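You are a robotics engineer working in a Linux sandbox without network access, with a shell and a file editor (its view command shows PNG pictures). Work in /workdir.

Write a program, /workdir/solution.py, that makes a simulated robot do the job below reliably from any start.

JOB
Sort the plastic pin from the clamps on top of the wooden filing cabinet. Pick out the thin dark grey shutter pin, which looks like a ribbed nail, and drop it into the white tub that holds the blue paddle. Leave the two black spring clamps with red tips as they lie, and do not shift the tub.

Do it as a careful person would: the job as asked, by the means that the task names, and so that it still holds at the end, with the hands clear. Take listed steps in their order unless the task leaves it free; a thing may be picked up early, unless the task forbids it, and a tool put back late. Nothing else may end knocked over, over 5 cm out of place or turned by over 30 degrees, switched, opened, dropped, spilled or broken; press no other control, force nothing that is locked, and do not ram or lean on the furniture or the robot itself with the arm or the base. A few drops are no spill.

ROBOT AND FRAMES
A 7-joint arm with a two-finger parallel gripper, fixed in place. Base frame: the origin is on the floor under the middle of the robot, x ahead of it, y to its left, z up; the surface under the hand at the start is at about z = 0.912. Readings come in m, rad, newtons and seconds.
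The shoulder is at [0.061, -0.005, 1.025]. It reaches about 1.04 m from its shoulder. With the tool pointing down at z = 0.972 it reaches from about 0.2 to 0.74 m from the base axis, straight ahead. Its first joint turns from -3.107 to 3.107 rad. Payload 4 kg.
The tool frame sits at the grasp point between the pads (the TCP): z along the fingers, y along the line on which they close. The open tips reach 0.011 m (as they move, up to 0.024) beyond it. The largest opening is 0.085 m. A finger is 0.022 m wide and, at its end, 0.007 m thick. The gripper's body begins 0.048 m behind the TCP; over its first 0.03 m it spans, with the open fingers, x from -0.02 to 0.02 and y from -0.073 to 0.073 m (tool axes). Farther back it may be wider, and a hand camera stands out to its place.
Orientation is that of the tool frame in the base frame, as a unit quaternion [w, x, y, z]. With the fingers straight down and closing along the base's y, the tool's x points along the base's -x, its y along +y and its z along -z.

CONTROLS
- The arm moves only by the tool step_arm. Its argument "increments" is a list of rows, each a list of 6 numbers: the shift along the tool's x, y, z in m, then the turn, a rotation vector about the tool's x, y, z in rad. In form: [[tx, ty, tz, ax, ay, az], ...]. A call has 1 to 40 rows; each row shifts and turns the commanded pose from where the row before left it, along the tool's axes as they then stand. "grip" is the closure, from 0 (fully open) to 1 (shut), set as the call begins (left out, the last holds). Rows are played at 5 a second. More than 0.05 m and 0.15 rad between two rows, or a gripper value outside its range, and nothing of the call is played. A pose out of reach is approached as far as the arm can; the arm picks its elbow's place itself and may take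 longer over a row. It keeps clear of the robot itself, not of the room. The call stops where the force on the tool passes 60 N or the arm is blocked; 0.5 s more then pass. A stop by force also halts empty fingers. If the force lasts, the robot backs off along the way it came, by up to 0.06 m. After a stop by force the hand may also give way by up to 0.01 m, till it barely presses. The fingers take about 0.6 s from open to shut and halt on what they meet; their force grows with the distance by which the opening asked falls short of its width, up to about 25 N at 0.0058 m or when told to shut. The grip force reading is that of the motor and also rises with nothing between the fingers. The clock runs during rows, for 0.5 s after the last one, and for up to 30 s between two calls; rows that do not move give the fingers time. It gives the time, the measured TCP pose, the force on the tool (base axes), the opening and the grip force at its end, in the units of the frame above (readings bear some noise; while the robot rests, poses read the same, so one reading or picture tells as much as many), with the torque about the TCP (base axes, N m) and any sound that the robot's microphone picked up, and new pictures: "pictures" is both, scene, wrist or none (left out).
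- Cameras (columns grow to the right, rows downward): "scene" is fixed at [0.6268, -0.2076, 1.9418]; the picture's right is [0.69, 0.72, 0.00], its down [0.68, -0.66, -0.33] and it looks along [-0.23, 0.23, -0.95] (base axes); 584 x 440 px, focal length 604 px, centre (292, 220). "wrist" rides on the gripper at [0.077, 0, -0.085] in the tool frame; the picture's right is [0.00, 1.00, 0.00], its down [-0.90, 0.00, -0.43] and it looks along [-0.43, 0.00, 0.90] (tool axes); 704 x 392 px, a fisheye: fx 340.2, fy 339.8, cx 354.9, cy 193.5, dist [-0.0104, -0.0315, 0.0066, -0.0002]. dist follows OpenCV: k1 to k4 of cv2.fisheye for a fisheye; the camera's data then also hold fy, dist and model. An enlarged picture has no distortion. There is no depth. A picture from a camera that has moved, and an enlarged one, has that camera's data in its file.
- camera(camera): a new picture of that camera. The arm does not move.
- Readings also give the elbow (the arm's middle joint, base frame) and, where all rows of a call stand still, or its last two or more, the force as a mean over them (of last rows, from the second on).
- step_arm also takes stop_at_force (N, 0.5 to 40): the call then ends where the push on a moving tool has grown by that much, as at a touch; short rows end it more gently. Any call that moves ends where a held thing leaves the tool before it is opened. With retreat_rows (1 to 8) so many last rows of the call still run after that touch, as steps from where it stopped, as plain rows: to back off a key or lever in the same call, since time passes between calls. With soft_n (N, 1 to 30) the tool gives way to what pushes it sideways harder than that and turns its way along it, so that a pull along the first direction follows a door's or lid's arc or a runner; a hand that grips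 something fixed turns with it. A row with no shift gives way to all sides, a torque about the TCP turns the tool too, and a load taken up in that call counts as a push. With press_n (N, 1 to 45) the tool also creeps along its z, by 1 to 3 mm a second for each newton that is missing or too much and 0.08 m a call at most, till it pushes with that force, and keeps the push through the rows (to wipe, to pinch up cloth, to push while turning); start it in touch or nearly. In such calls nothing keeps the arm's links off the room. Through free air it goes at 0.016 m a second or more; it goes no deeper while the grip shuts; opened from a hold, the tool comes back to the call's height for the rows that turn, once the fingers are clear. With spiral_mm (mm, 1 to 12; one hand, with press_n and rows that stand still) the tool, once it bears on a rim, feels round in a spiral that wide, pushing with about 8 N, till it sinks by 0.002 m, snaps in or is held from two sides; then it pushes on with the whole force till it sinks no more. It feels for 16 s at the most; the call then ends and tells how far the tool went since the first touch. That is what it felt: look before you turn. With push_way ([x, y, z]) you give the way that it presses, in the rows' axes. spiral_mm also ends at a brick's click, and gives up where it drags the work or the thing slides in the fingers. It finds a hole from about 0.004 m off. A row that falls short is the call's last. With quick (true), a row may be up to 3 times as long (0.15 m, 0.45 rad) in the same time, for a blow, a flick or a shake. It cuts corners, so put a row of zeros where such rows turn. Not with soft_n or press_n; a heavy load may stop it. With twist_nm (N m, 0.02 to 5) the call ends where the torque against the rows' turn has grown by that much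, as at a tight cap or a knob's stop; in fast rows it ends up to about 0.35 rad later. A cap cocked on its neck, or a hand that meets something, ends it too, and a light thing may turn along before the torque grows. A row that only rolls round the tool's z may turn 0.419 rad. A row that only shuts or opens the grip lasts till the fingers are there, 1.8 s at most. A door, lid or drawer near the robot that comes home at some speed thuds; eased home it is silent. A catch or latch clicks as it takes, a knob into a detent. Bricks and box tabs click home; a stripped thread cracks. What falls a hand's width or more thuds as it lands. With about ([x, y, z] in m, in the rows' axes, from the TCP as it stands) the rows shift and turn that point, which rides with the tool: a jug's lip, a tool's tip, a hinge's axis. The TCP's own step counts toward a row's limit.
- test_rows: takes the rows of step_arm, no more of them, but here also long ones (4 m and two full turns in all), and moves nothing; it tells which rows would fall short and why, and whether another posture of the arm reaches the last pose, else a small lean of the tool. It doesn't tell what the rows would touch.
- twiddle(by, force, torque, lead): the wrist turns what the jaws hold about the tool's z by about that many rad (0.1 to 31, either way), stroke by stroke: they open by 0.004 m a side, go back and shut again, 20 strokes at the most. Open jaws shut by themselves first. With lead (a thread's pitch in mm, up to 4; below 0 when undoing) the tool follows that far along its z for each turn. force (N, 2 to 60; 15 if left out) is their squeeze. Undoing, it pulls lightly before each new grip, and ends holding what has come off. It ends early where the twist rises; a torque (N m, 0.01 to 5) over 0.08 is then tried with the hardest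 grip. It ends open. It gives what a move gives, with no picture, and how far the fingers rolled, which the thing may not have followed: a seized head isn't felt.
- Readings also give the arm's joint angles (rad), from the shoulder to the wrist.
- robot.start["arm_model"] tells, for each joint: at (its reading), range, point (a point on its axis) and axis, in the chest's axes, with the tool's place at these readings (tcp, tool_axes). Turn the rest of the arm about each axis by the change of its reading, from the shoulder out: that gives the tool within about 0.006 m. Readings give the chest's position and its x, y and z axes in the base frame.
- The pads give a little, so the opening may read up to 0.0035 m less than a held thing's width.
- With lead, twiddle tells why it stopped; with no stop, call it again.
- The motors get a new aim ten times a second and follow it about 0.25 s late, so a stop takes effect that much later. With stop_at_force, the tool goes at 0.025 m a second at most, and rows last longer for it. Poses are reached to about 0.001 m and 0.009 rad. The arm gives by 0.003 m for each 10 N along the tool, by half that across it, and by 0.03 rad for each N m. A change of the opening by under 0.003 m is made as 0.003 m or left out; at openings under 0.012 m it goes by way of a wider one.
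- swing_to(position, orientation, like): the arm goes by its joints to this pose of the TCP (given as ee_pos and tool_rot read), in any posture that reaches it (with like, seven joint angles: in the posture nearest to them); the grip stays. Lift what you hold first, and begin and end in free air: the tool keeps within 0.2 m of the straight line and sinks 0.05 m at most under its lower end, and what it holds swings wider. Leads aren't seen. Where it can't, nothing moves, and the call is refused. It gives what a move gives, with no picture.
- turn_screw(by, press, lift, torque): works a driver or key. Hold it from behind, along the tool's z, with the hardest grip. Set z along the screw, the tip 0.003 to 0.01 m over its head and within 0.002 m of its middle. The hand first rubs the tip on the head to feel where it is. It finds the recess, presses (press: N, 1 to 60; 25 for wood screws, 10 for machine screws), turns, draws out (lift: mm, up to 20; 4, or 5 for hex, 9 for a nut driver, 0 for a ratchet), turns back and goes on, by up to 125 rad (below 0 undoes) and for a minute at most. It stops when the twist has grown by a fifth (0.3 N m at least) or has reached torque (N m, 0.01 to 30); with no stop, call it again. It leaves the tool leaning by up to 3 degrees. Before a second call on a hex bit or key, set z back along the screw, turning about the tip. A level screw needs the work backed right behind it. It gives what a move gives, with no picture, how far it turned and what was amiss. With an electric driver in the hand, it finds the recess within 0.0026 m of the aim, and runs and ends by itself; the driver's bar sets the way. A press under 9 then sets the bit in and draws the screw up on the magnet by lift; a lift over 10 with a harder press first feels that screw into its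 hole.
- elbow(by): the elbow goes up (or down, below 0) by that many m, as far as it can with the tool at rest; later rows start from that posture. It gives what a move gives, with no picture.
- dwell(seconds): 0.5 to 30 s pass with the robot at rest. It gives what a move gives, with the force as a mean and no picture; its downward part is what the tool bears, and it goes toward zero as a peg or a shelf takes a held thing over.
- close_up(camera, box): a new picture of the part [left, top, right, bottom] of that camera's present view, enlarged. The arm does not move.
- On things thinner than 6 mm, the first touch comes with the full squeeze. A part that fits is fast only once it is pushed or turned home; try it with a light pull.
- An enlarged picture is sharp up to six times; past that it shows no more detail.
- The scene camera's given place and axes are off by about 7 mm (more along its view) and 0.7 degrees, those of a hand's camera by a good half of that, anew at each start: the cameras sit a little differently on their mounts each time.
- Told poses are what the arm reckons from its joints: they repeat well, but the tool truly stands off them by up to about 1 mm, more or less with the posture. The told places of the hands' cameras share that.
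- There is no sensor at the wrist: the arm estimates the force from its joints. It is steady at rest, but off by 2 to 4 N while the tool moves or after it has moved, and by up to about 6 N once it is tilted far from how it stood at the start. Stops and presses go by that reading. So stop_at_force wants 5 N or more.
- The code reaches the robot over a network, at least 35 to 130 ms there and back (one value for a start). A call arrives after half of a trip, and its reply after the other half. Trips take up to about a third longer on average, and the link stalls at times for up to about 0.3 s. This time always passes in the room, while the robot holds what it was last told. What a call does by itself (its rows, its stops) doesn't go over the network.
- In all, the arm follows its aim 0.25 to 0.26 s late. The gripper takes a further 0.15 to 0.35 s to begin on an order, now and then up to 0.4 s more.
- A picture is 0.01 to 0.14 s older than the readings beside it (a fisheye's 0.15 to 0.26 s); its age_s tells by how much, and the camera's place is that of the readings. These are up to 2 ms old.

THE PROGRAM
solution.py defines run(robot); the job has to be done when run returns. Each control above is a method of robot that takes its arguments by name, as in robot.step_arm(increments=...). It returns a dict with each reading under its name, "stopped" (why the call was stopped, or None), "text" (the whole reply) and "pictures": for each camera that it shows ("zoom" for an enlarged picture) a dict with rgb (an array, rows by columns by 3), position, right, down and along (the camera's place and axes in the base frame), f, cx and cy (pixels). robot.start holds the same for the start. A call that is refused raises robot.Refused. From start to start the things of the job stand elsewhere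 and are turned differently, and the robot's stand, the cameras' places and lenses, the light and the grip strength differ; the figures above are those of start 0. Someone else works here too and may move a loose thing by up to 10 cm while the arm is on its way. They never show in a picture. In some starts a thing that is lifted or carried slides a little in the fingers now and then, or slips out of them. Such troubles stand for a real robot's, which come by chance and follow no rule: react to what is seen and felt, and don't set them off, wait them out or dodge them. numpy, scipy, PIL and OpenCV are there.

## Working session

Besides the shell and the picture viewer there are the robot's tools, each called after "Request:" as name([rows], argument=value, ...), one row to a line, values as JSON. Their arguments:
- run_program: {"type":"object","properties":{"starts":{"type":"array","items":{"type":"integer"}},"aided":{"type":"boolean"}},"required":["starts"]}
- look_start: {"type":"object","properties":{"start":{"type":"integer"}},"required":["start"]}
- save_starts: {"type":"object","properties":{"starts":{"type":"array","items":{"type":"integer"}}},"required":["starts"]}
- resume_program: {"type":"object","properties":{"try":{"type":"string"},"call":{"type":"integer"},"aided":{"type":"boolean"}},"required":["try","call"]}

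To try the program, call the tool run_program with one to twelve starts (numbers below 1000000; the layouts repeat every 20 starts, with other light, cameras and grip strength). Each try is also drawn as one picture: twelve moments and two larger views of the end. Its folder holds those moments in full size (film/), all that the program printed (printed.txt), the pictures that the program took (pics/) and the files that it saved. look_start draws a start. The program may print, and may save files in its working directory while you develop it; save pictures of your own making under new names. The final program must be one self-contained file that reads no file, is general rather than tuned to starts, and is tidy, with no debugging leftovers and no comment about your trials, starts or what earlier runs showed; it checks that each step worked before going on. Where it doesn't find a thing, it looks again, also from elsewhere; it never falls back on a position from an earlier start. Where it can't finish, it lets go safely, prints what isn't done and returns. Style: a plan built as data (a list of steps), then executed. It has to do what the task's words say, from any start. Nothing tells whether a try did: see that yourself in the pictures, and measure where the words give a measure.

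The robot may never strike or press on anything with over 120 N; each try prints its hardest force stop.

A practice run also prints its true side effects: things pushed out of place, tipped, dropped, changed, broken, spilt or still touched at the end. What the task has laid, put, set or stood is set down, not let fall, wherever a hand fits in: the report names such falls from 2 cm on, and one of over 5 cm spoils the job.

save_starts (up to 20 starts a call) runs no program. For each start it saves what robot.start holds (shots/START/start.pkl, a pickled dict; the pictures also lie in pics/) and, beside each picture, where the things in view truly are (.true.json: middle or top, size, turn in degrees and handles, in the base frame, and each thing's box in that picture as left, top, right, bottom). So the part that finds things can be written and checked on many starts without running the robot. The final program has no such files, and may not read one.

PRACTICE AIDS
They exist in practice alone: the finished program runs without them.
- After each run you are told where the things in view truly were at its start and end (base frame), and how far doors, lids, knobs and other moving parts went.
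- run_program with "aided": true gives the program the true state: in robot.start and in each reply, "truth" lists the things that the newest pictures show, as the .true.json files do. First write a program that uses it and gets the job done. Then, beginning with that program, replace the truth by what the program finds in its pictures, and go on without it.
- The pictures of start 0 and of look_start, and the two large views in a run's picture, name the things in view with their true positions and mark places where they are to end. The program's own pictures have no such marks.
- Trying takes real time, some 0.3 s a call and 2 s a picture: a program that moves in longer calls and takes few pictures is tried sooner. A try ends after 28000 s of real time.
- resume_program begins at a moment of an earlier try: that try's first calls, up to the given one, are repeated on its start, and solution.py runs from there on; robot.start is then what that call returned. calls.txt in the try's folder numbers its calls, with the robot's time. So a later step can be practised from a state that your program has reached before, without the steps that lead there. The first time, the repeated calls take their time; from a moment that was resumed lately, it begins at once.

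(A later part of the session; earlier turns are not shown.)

View /tmp/a.png

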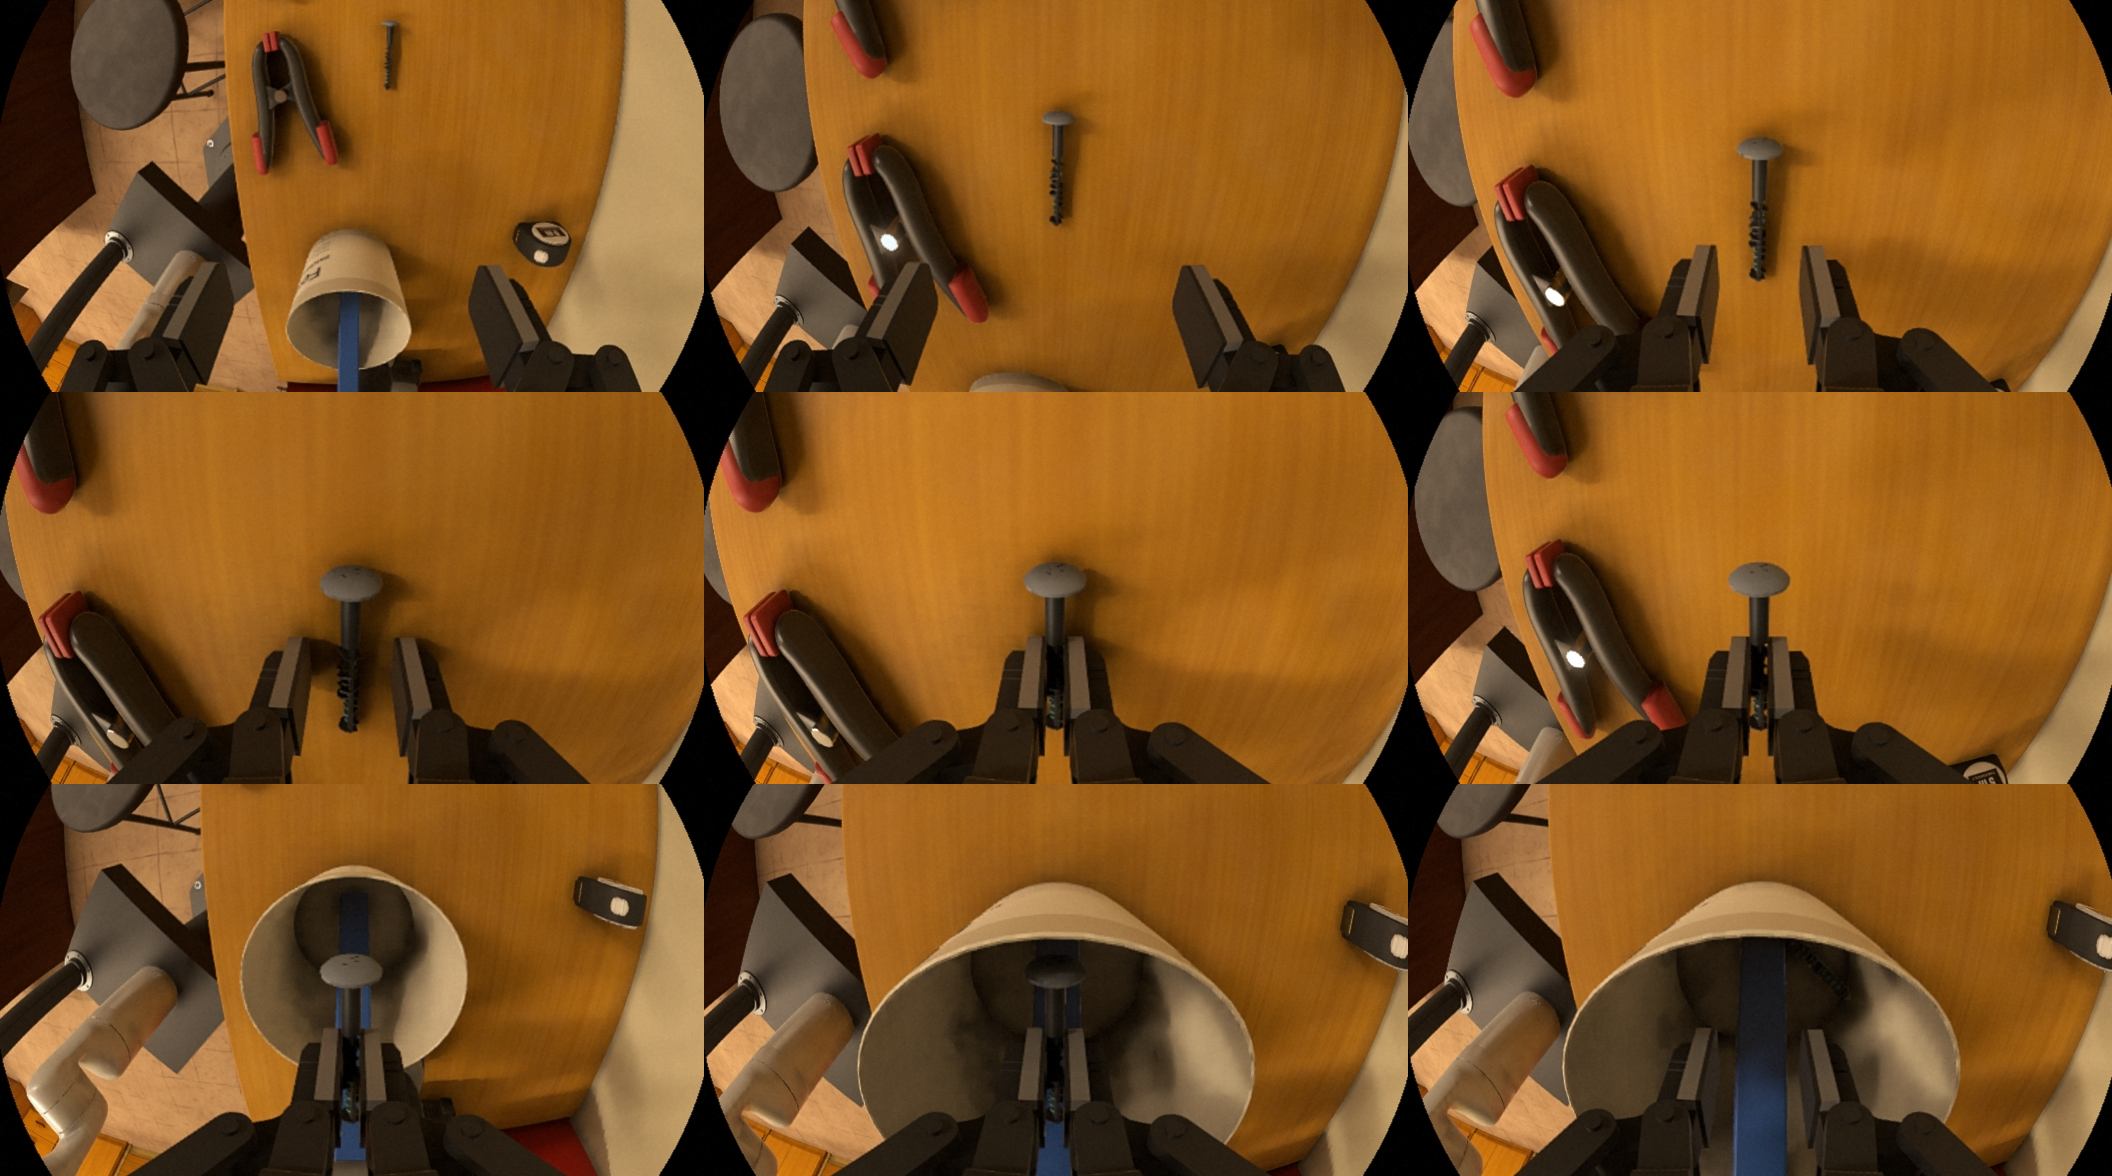

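View /tmp/b.png

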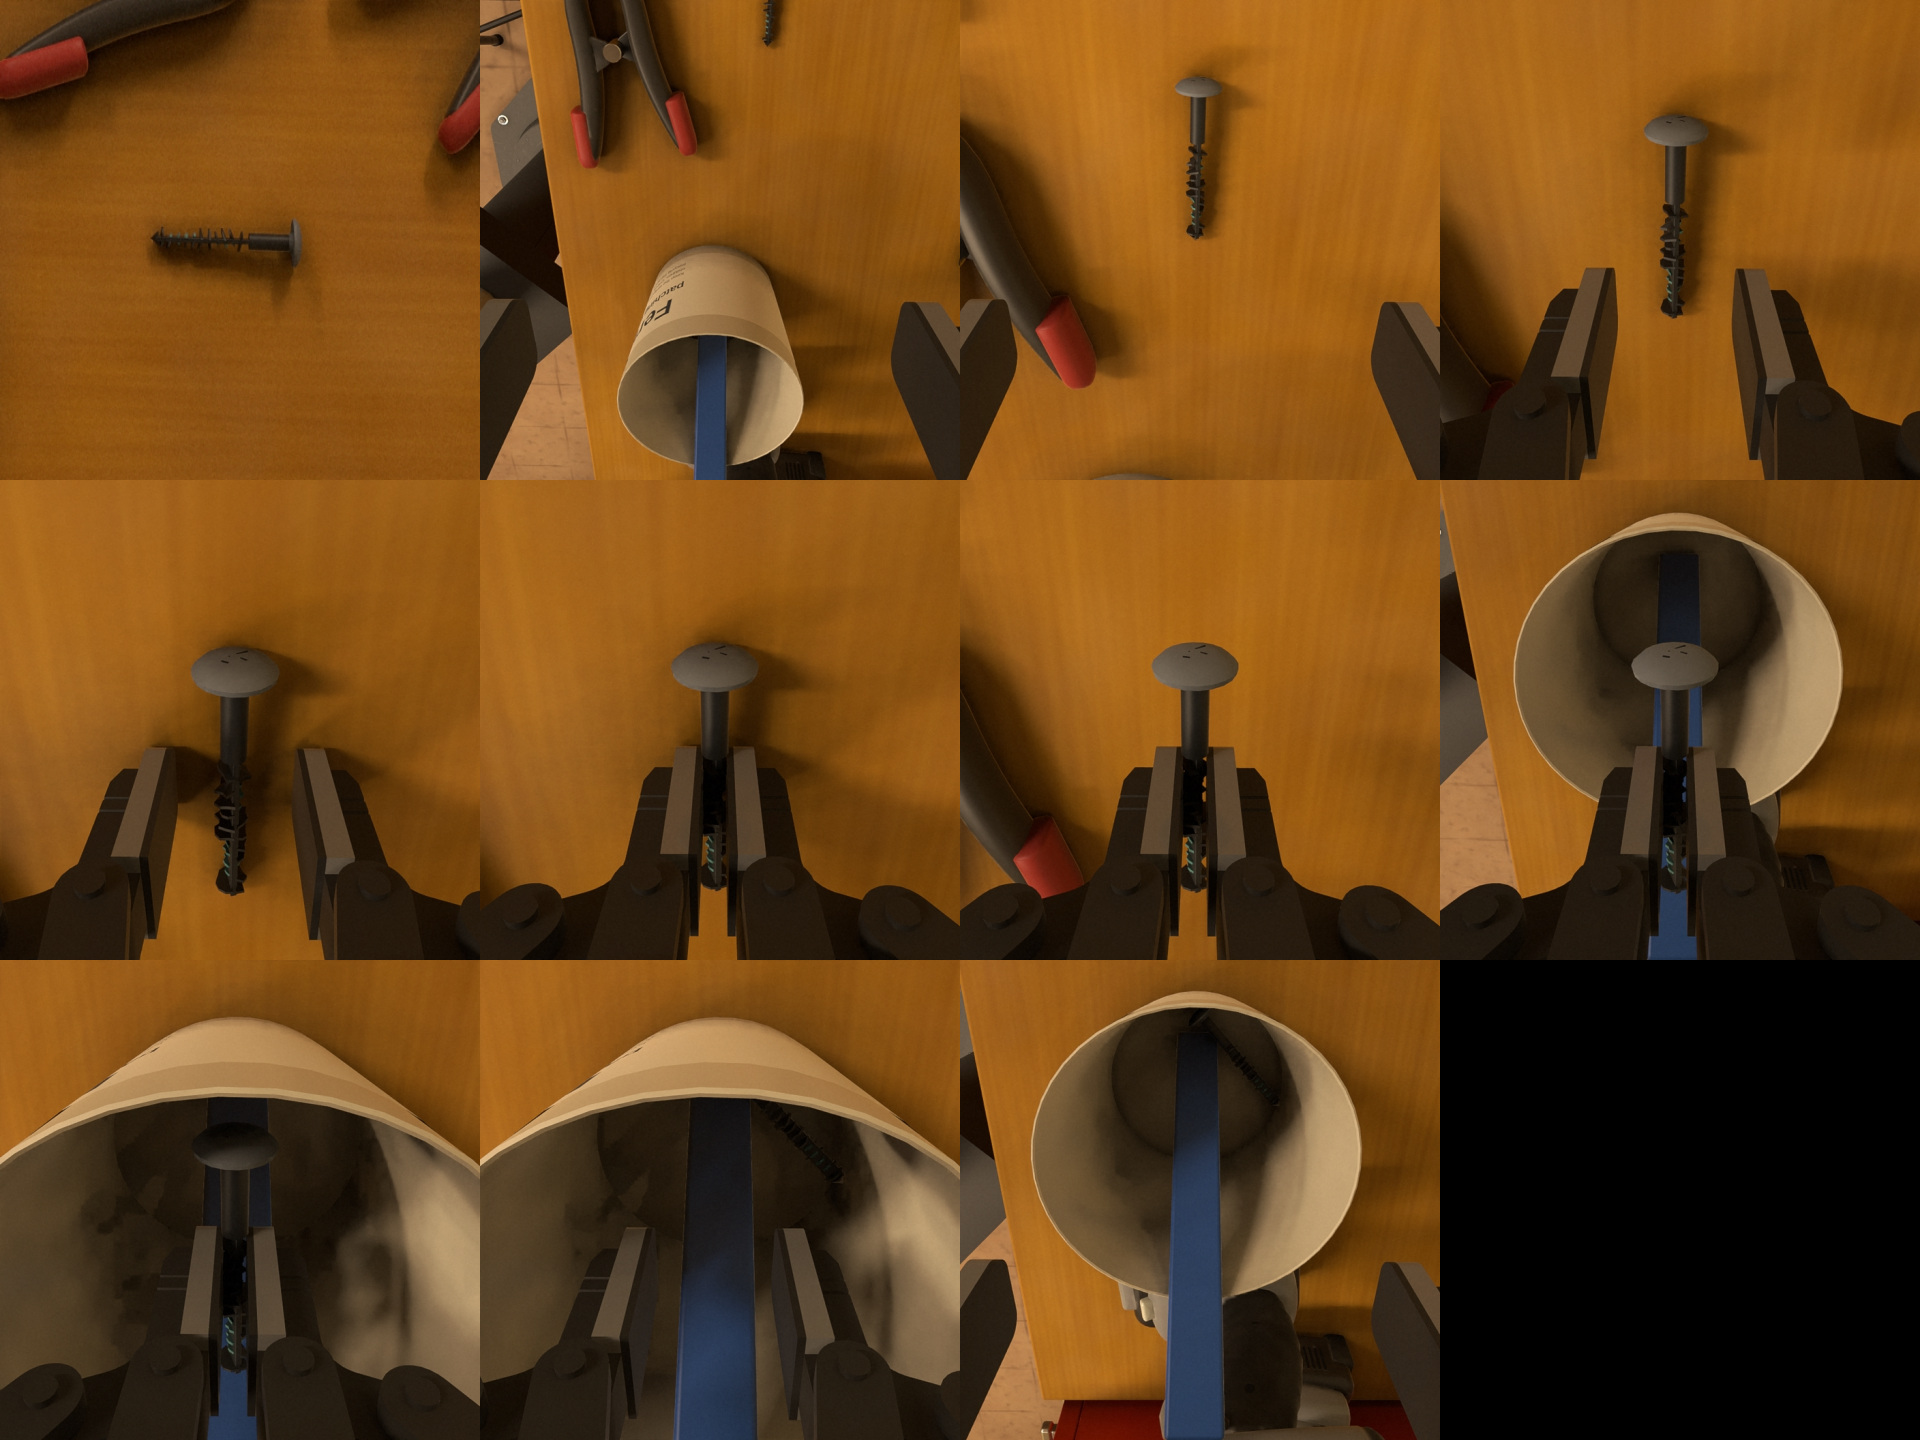

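Request:
save_starts(starts=[20,21,22,23,24,25,26,27,28,29,30,31,32,33,34,35,36,37,38,39])

```text
shots/20: start.pkl, pics/000_scene.true.json, pics/000_wrist.true.json
shots/21: start.pkl, pics/000_scene.true.json, pics/000_wrist.true.json
shots/22: start.pkl, pics/000_scene.true.json, pics/000_wrist.true.json
shots/23: start.pkl, pics/000_scene.true.json, pics/000_wrist.true.json
shots/24: start.pkl, pics/000_scene.true.json, pics/000_wrist.true.json
shots/25: start.pkl, pics/000_scene.true.json, pics/000_wrist.true.json
shots/26: start.pkl, pics/000_scene.true.json, pics/000_wrist.true.json
shots/27: start.pkl, pics/000_scene.true.json, pics/000_wrist.true.json
shots/28: start.pkl, pics/000_scene.true.json, pics/000_wrist.true.json
shots/29: start.pkl, pics/000_scene.true.json, pics/000_wrist.true.json
shots/30: start.pkl, pics/000_scene.true.json, pics/000_wrist.true.json
shots/31: start.pkl, pics/000_scene.true.json, pics/000_wrist.true.json
shots/32: start.pkl, pics/000_scene.true.json, pics/000_wrist.true.json
shots/33: start.pkl, pics/000_scene.true.json, pics/000_wrist.true.json
shots/34: start.pkl, pics/000_scene.true.json, pics/000_wrist.true.json
shots/35: start.pkl, pics/000_scene.true.json, pics/000_wrist.true.json
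shots/36: start.pkl, pics/000_scene.true.json, pics/000_wrist.true.json
shots/37: start.pkl, pics/000_scene.true.json, pics/000_wrist.true.json
shots/38: start.pkl, pics/000_scene.true.json, pics/000_wrist.true.json
shots/39: start.pkl, pics/000_scene.true.json, pics/000_wrist.true.json
```

Request:
save_starts(starts=[40,41,42,43,44,45,46,47,48,49,50,51,52,53,54,55,56,57,58,59])

```text
shots/40: start.pkl, pics/000_scene.true.json, pics/000_wrist.true.json
shots/41: start.pkl, pics/000_scene.true.json, pics/000_wrist.true.json
shots/42: start.pkl, pics/000_scene.true.json, pics/000_wrist.true.json
shots/43: start.pkl, pics/000_scene.true.json, pics/000_wrist.true.json
shots/44: start.pkl, pics/000_scene.true.json, pics/000_wrist.true.json
shots/45: start.pkl, pics/000_scene.true.json, pics/000_wrist.true.json
shots/46: start.pkl, pics/000_scene.true.json, pics/000_wrist.true.json
shots/47: start.pkl, pics/000_scene.true.json, pics/000_wrist.true.json
shots/48: start.pkl, pics/000_scene.true.json, pics/000_wrist.true.json
shots/49: start.pkl, pics/000_scene.true.json, pics/000_wrist.true.json
shots/50: start.pkl, pics/000_scene.true.json, pics/000_wrist.true.json
shots/51: start.pkl, pics/000_scene.true.json, pics/000_wrist.true.json
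shots/52: start.pkl, pics/000_scene.true.json, pics/000_wrist.true.json
shots/53: start.pkl, pics/000_scene.true.json, pics/000_wrist.true.json
shots/54: start.pkl, pics/000_scene.true.json, pics/000_wrist.true.json
shots/55: start.pkl, pics/000_scene.true.json, pics/000_wrist.true.json
shots/56: start.pkl, pics/000_scene.true.json, pics/000_wrist.true.json
shots/57: start.pkl, pics/000_scene.true.json, pics/000_wrist.true.json
shots/58: start.pkl, pics/000_scene.true.json, pics/000_wrist.true.json
shots/59: start.pkl, pics/000_scene.true.json, pics/000_wrist.true.json
```

```bash
cd /workdir; cat > dev/t1.py <<'EOF'
import pickle,json,numpy as np,cv2
def project(pic,P):
    v=np.asarray(P)-pic['position']; x,y,z=v@pic['right'],v@pic['down'],v@pic['along']
    if 'dist' in pic:
        r=np.hypot(x,y)+1e-9; t=np.arctan2(r,z); k=pic['dist']; s=t*(1+k[0]*t**2+k[1]*t**4+k[2]*t**6+k[3]*t**8)/r
    else: s=1/z
    return np.stack([pic['cx']+pic['f']*x*s,pic['cy']+pic.get('fy',pic['f'])*y*s],-1)
out=[]
for i in range(60):
    s=pickle.load(open(f'shots/{i}/start.pkl','rb')); T={t['name']:t for t in json.load(open(f'shots/{i}/pics/000_scene.true.json'))['things']}
    pic=s['pictures']['scene']; im=pic['rgb'].astype(np.float32)
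    pin=np.array(T['mangled pin']['centre'])
    u,v=project(pic,pin).astype(int); w=np.median(im[max(v-30,0):v+30,u-30:u+30].reshape(-1,3),0)
    wi=s['pictures']['wrist']['rgb'].reshape(-1,3).astype(float); c=(wi[:,1]-wi[:,2])/(wi[:,1]+wi[:,2]+20); ww=np.median(wi[c>0.42],0)
    print(i,pin[:2],T['mangled pin']['yaw'],T['old compound tub']['centre'][:2],w,round((w[1]-w[2])/(w[1]+w[2]),2),round(w[0]/w[1],2),ww,round((ww[1]-ww[2])/(ww[1]+ww[2]),2),round(ww[0]/ww[1],2))
    if i%7==0:
        b=cv2.GaussianBlur(im,(0,0),0.8); c=(b[...,1]-b[...,2])/(b[...,1]+b[...,2]+20)
        out.append(np.clip(c*350,0,255).astype(np.uint8))
cv2.imwrite('/tmp/a.png',np.vstack([np.hstack(out[r*3:r*3+3]) for r in range(3)]))
EOF
python3 dev/t1.py | awk 'NR%2==1 || NR<4'
```

```text
0 [0.633 0.026] 135.0 [0.417, -0.134] [162.  97.  24.] 0.6 1.67 [166. 100.  22.] 0.64 1.66
1 [ 0.633 -0.045] 135.0 [0.417, -0.205] [160.  92.  22.] 0.61 1.74 [185. 100.  21.] 0.65 1.85
2 [ 0.704 -0.045] 135.0 [0.488, -0.205] [186. 108.  25.] 0.62 1.72 [170.  95.  18.] 0.68 1.79
4 [ 0.668 -0.009] 135.0 [0.453, -0.17] [152.  89.  21.] 0.62 1.71 [176.  99.  20.] 0.66 1.78
6 [ 0.668 -0.08 ] 135.0 [0.453, -0.24] [158.  94.  20.] 0.65 1.68 [219. 124.  29.] 0.62 1.77
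8 [ 0.668 -0.009] 135.0 [0.453, -0.17] [158.  93.  21.] 0.63 1.7 [201. 114.  22.] 0.68 1.76
10 [ 0.668 -0.08 ] 135.0 [0.453, -0.24] [182. 107.  25.] 0.62 1.7 [165.  91.  16.] 0.7 1.81
12 [ 0.636 -0.051] 145.0 [0.417, -0.205] [181. 106.  26.] 0.61 1.71 [181. 105.  23.] 0.64 1.72
14 [ 0.597 -0.009] 135.0 [0.382, -0.17] [154.  95.  23.] 0.61 1.62 [183. 104.  21.] 0.66 1.76
16 [ 0.633 -0.045] 135.0 [0.417, -0.205] [156.  86.  18.] 0.65 1.81 [163.  97.  21.] 0.64 1.68
18 [ 0.597 -0.009] 135.0 [0.382, -0.17] [162.  95.  19.] 0.67 1.71 [168. 101.  22.] 0.64 1.66
20 [0.633 0.026] 135.0 [0.417, -0.134] [170. 100.  22.] 0.64 1.7 [160.  92.  19.] 0.66 1.74
22 [ 0.704 -0.045] 135.0 [0.488, -0.205] [141.  89.  19.] 0.65 1.58 [187. 109.  24.] 0.64 1.72
24 [ 0.668 -0.009] 135.0 [0.453, -0.17] [149.  86.  19.] 0.64 1.73 [182. 106.  22.] 0.66 1.72
26 [ 0.668 -0.08 ] 135.0 [0.453, -0.24] [155.  91.  21.] 0.62 1.7 [180. 103.  22.] 0.65 1.75
28 [ 0.668 -0.009] 135.0 [0.453, -0.17] [191. 108.  24.] 0.64 1.77 [168.  99.  21.] 0.65 1.7
30 [ 0.668 -0.08 ] 135.0 [0.453, -0.24] [122.  67.  11.] 0.72 1.82 [178. 100.  20.] 0.67 1.78
32 [ 0.636 -0.051] 145.0 [0.417, -0.205] [214. 125.  32.] 0.59 1.71 [154.  87.  16.] 0.69 1.77
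34 [ 0.597 -0.009] 135.0 [0.382, -0.17] [161.  92.  19.] 0.66 1.75 [154.  91.  21.] 0.62 1.69
36 [ 0.633 -0.045] 135.0 [0.417, -0.205] [158.  91.  21.] 0.62 1.74 [149.  86.  18.] 0.65 1.73
38 [ 0.597 -0.009] 135.0 [0.382, -0.17] [196. 112.  27.] 0.61 1.75 [180. 107.  22.] 0.66 1.68
40 [0.633 0.026] 135.0 [0.417, -0.134] [179. 102.  23.] 0.63 1.75 [146.  82.  16.] 0.67 1.78
42 [ 0.704 -0.045] 135.0 [0.488, -0.205] [191. 114.  28.] 0.61 1.68 [197. 113.  24.] 0.65 1.74
44 [ 0.668 -0.009] 135.0 [0.453, -0.17] [168. 105.  28.] 0.58 1.6 [164. 101.  23.] 0.63 1.62
46 [ 0.668 -0.08 ] 135.0 [0.453, -0.24] [175.  98.  22.] 0.63 1.79 [168.  93.  19.] 0.66 1.81
48 [ 0.668 -0.009] 135.0 [0.453, -0.17] [153.  89.  19.] 0.65 1.72 [188. 116.  27.] 0.62 1.62
50 [ 0.668 -0.08 ] 135.0 [0.453, -0.24] [152.  90.  21.] 0.62 1.69 [158.  93.  19.] 0.66 1.7
52 [ 0.636 -0.051] 145.0 [0.417, -0.205] [137.  82.  17.] 0.66 1.67 [177. 102.  23.] 0.63 1.74
54 [ 0.597 -0.009] 135.0 [0.382, -0.17] [143.  83.  17.] 0.66 1.72 [174.  99.  20.] 0.66 1.76
56 [ 0.633 -0.045] 135.0 [0.417, -0.205] [158.  91.  19.] 0.65 1.74 [150.  87.  17.] 0.67 1.72
58 [ 0.597 -0.009] 135.0 [0.382, -0.17] [163.  87.  17.] 0.67 1.87 [173.  98.  21.] 0.65 1.77
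```

View /tmp/a.png

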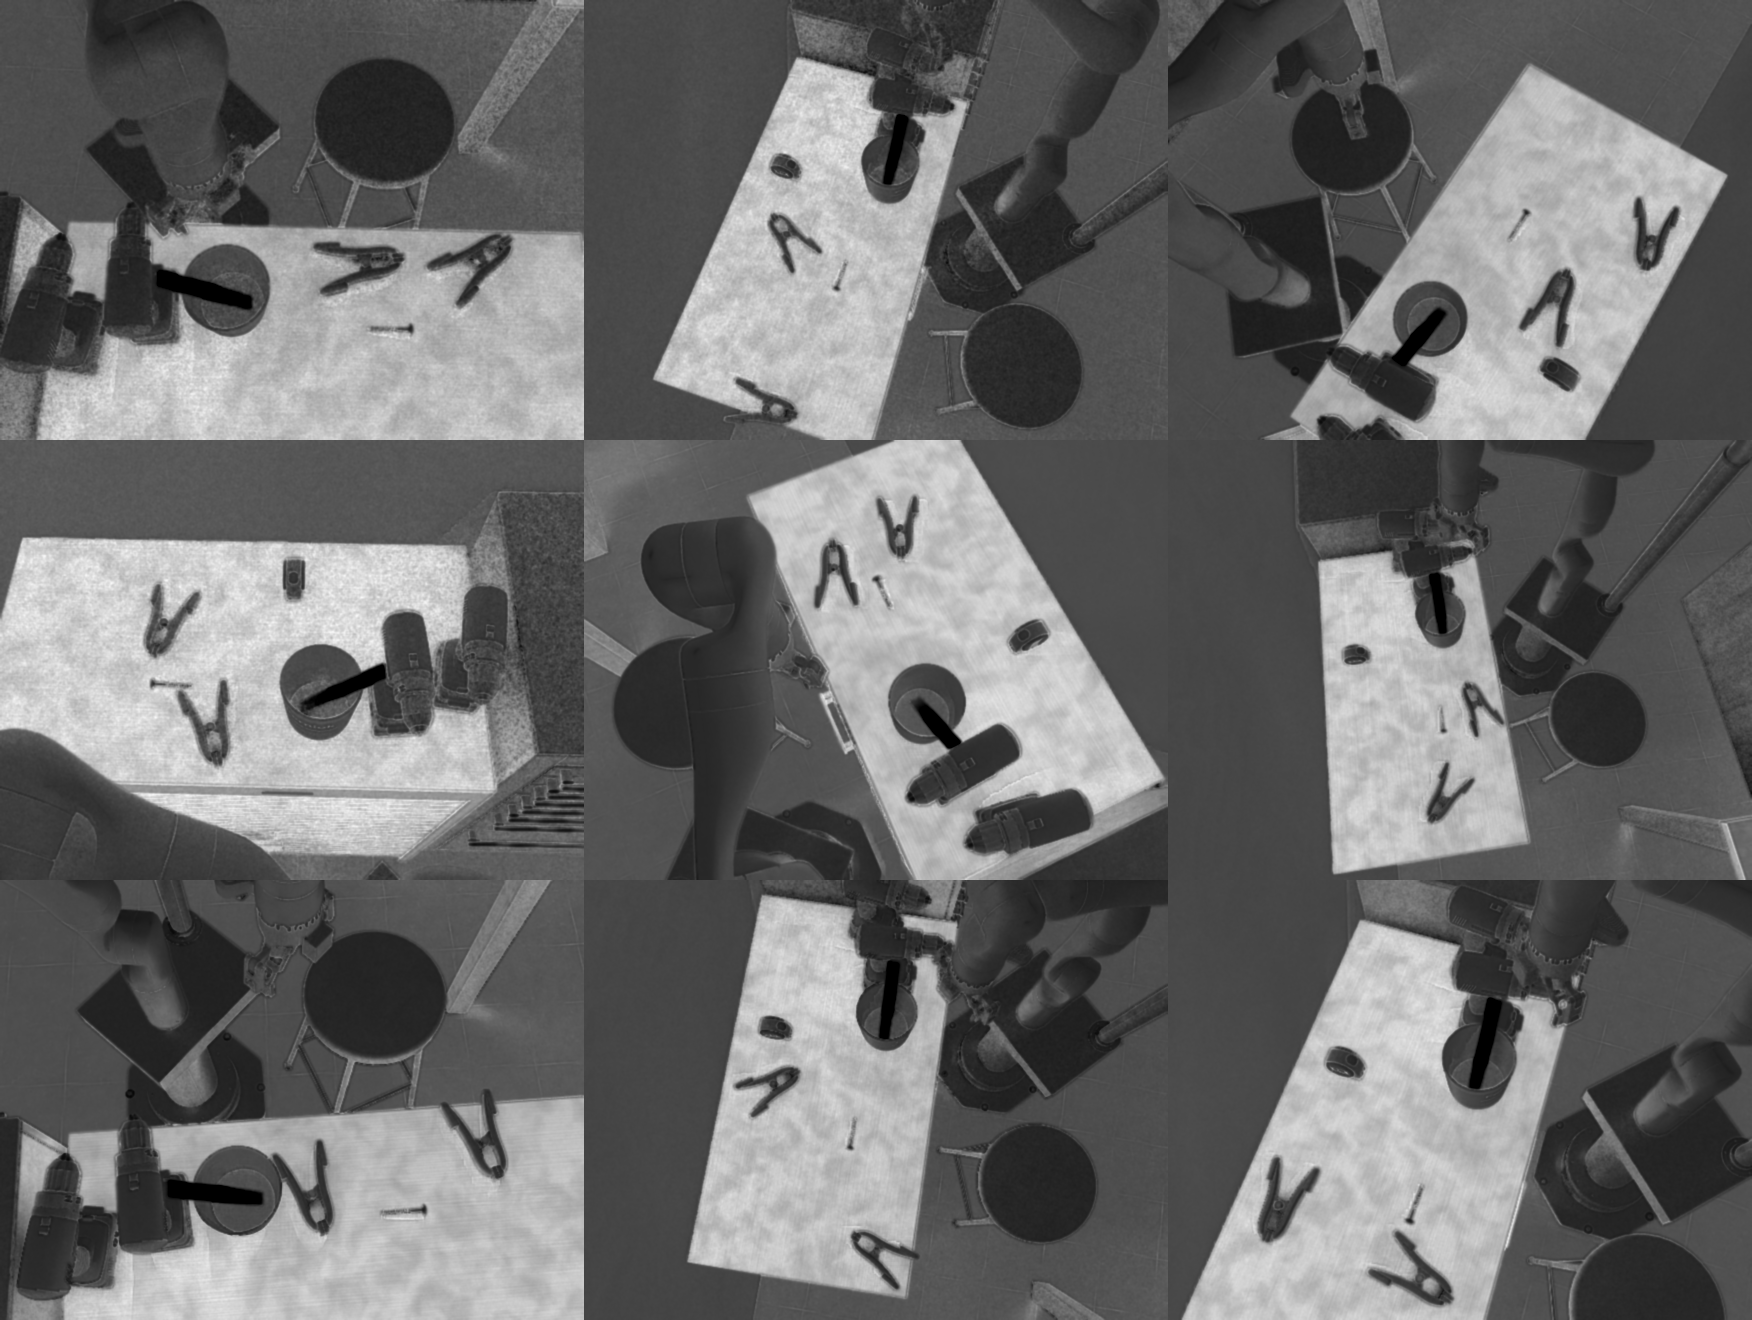

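```bash
cd /workdir; cat > solution.py <<'EOF'
import numpy as np, pickle
from scipy.spatial.transform import Rotation as Rot
TOP=0.912
UP=np.array([0,0,1.])
def wrap(a): return (a+np.pi)%(2*np.pi)-np.pi
def heading(v): return np.arctan2(v[1],v[0])
def level(a): return np.array([np.cos(a),np.sin(a),0.])
def attitude(yaw,lean=(0,0,0)):
    x=level(yaw); return Rot.from_rotvec(lean).as_matrix()@np.column_stack([x,np.cross(-UP,x),-UP])
def split(R):
    ax=np.cross(-UP,R[:,2]); s=np.linalg.norm(ax); lean=ax/max(s,1e-9)*np.arctan2(s,-R[2,2])
    return heading(Rot.from_rotvec(-lean).apply(R[:,0])),lean
def project(pic,P):
    v=np.asarray(P)-pic['position']; x,y,z=v@pic['right'],v@pic['down'],v@pic['along']
    if 'dist' in pic:
        r=np.hypot(x,y)+1e-9; t=np.arctan2(r,z); k=pic['dist']; s=t*(1+k[0]*t**2+k[1]*t**4+k[2]*t**6+k[3]*t**8)/r
    else: s=1/z
    return np.stack([pic['cx']+pic['f']*x*s,pic['cy']+pic.get('fy',pic['f'])*y*s],-1)
def run(robot):
    st={'r':robot.start}; log=[('start',robot.start,robot.start)]
    SH=np.array([0.06,0,1.025])
    def pose():
        q=st['r']['tool_rot']; return np.array(st['r']['ee_pos']), Rot.from_quat([*q[1:], q[0]]).as_matrix()
    def reach(p,yaw,lean):
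        out=np.cross(level(heading(p-SH)),UP)
        for a in np.arange(0,0.9,0.01):
            R=attitude(yaw,lean+a*out)
            if np.linalg.norm(p-0.31*R[:,2]-SH)<0.715: break
        return R
    def go(tag,p,yaw,lean=np.zeros(3),step=0.03,**kw):
        p=np.array(p,float); p0,R0=pose(); y0,l0=split(R0); q7=st['r']['joint angles'][6]
        d=wrap(yaw-y0); q=q7+d-wrap(heading(p-SH)-heading(p0-SH)); d+=wrap(q)-q
        n=int(max(1,np.ceil(np.linalg.norm(p-p0)/step),np.ceil(np.hypot(d,np.linalg.norm(lean-l0)+0.1)/0.12)))
        rows=[];pp,RR=p0,R0
        for k in range(1,n+1):
            pk=p0+(p-p0)*k/n; Rk=reach(pk,y0+d*k/n,l0+(lean-l0)*k/n)
            rows.append([float(v) for v in [*(RR.T@(pk-pp)),*Rot.from_matrix(RR.T@Rk).as_rotvec()]]); pp,RR=pk,Rk
        for i in range(0,len(rows),40):
            r=st['r']=robot.step_arm(increments=rows[i:i+40],**kw)
            if r['stopped']: break
        extra=[l for l in r['text'].split('\n') if l.split(':')[0] not in ('time_s','ee_pos','tool_rot','wrist_force','ft_torque','finger_gap','finger_force','joint angles','elbow','chest position','chest axes',"joints allow a turn about the tool's z of")]
        print(tag,r['time_s'],'err',np.round((r['ee_pos']-p)*1000,1),'gap',r['finger_gap'],r['wrist_force'],r['joint angles'],extra)
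    def grip(g):
        st['r']=robot.step_arm(increments=[[0]*6],grip=g); print('grip',st['r']['finger_gap'],st['r']['finger_force'])
    T={}
    def keep(tag,r):
        log.append((tag,r,st['r']))
        for t in r['truth']:
            k=t['name']
            if k in T and k!='spring clamp' and k!='cordless drill' and np.linalg.norm(np.subtract(T[k]['centre'],t['centre']))>0.003: print('   moved',tag,k,t['centre'],t['yaw'],t['tilt'])
            T[k]=t
        return r
    def pics(tag,at=None,half=100):
        w=keep(tag+'_w',robot.camera(camera='wrist'))
        if at is not None:
            u,v=project(w['pictures']['wrist'],at); u=int(np.clip(u,half,704-half)); v=int(np.clip(v,half,392-half))
            keep(tag+'_z',robot.close_up(camera='wrist',box=[u-half,v-half,u+half,v+half]))
    def look(tag,at,h,yaw):
        lean=0.444*np.cross(level(yaw),UP); R=attitude(yaw,lean)
        go(tag,np.array([at[0],at[1],TOP+h])-R@[0.077,0,-0.085],yaw,lean)
    for t in robot.start['truth']: T[t['name']]=t
    pin=lambda: np.array(T['mangled pin']['centre']); tub=lambda: np.array(T['old compound tub']['centre'])
    def pinyaw():
        y=np.radians(T['mangled pin']['yaw']-90)
        return y if np.cos(y)>0 else y+np.pi
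    try:
      for attempt in range(3):
        look('survey',pin(),0.42,heading(pin()-SH)); pics('survey',pin(),130)
        go('hover',[*pin()[:2],1.02],pinyaw(),grip=0.68); pics('hover',pin(),110)
        go('low',[*pin()[:2],0.975],pinyaw()); pics('low')
        go('low2',[*pin()[:2],0.975],pinyaw())
        go('touch',[*pin()[:2],0.925],pinyaw(),step=0.004,stop_at_force=6); pics('touch')
        p,R=pose(); go('up',p+[0,0,0.0015],pinyaw()); grip(1.0)
        y=pinyaw()
        go('lift',p+[0,0,0.06],y); pics('lift')
        if st['r']['finger_gap']>0.003: go('lift2',p+[0,0,0.17],y)
        if st['r']['finger_gap']>0.003:
            look('tub',tub(),0.33,-np.pi/4); pics('tub')
        if st['r']['finger_gap']<0.003:
            print('LOST'); p,R=pose(); go('rise',[*p[:2],1.2],split(R)[0],grip=0); keep('scene',robot.camera(camera='scene')); continue
        d=tub()+0.012*level(np.pi/4)
        go('abovetub',[d[0],d[1],1.1],-np.pi/4); pics('abovetub')
        go('intub',[d[0],d[1],1.025],-np.pi/4,step=0.01,stop_at_force=6); pics('intub')
        grip(0.72)
        go('out',[d[0],d[1],1.1],-np.pi/4)
        look('check',tub(),0.33,-np.pi/4); pics('check',tub(),70)
        break
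    finally:
        pickle.dump(log,open('log.pkl','wb'))
EOF
```

```text
(no output)
```

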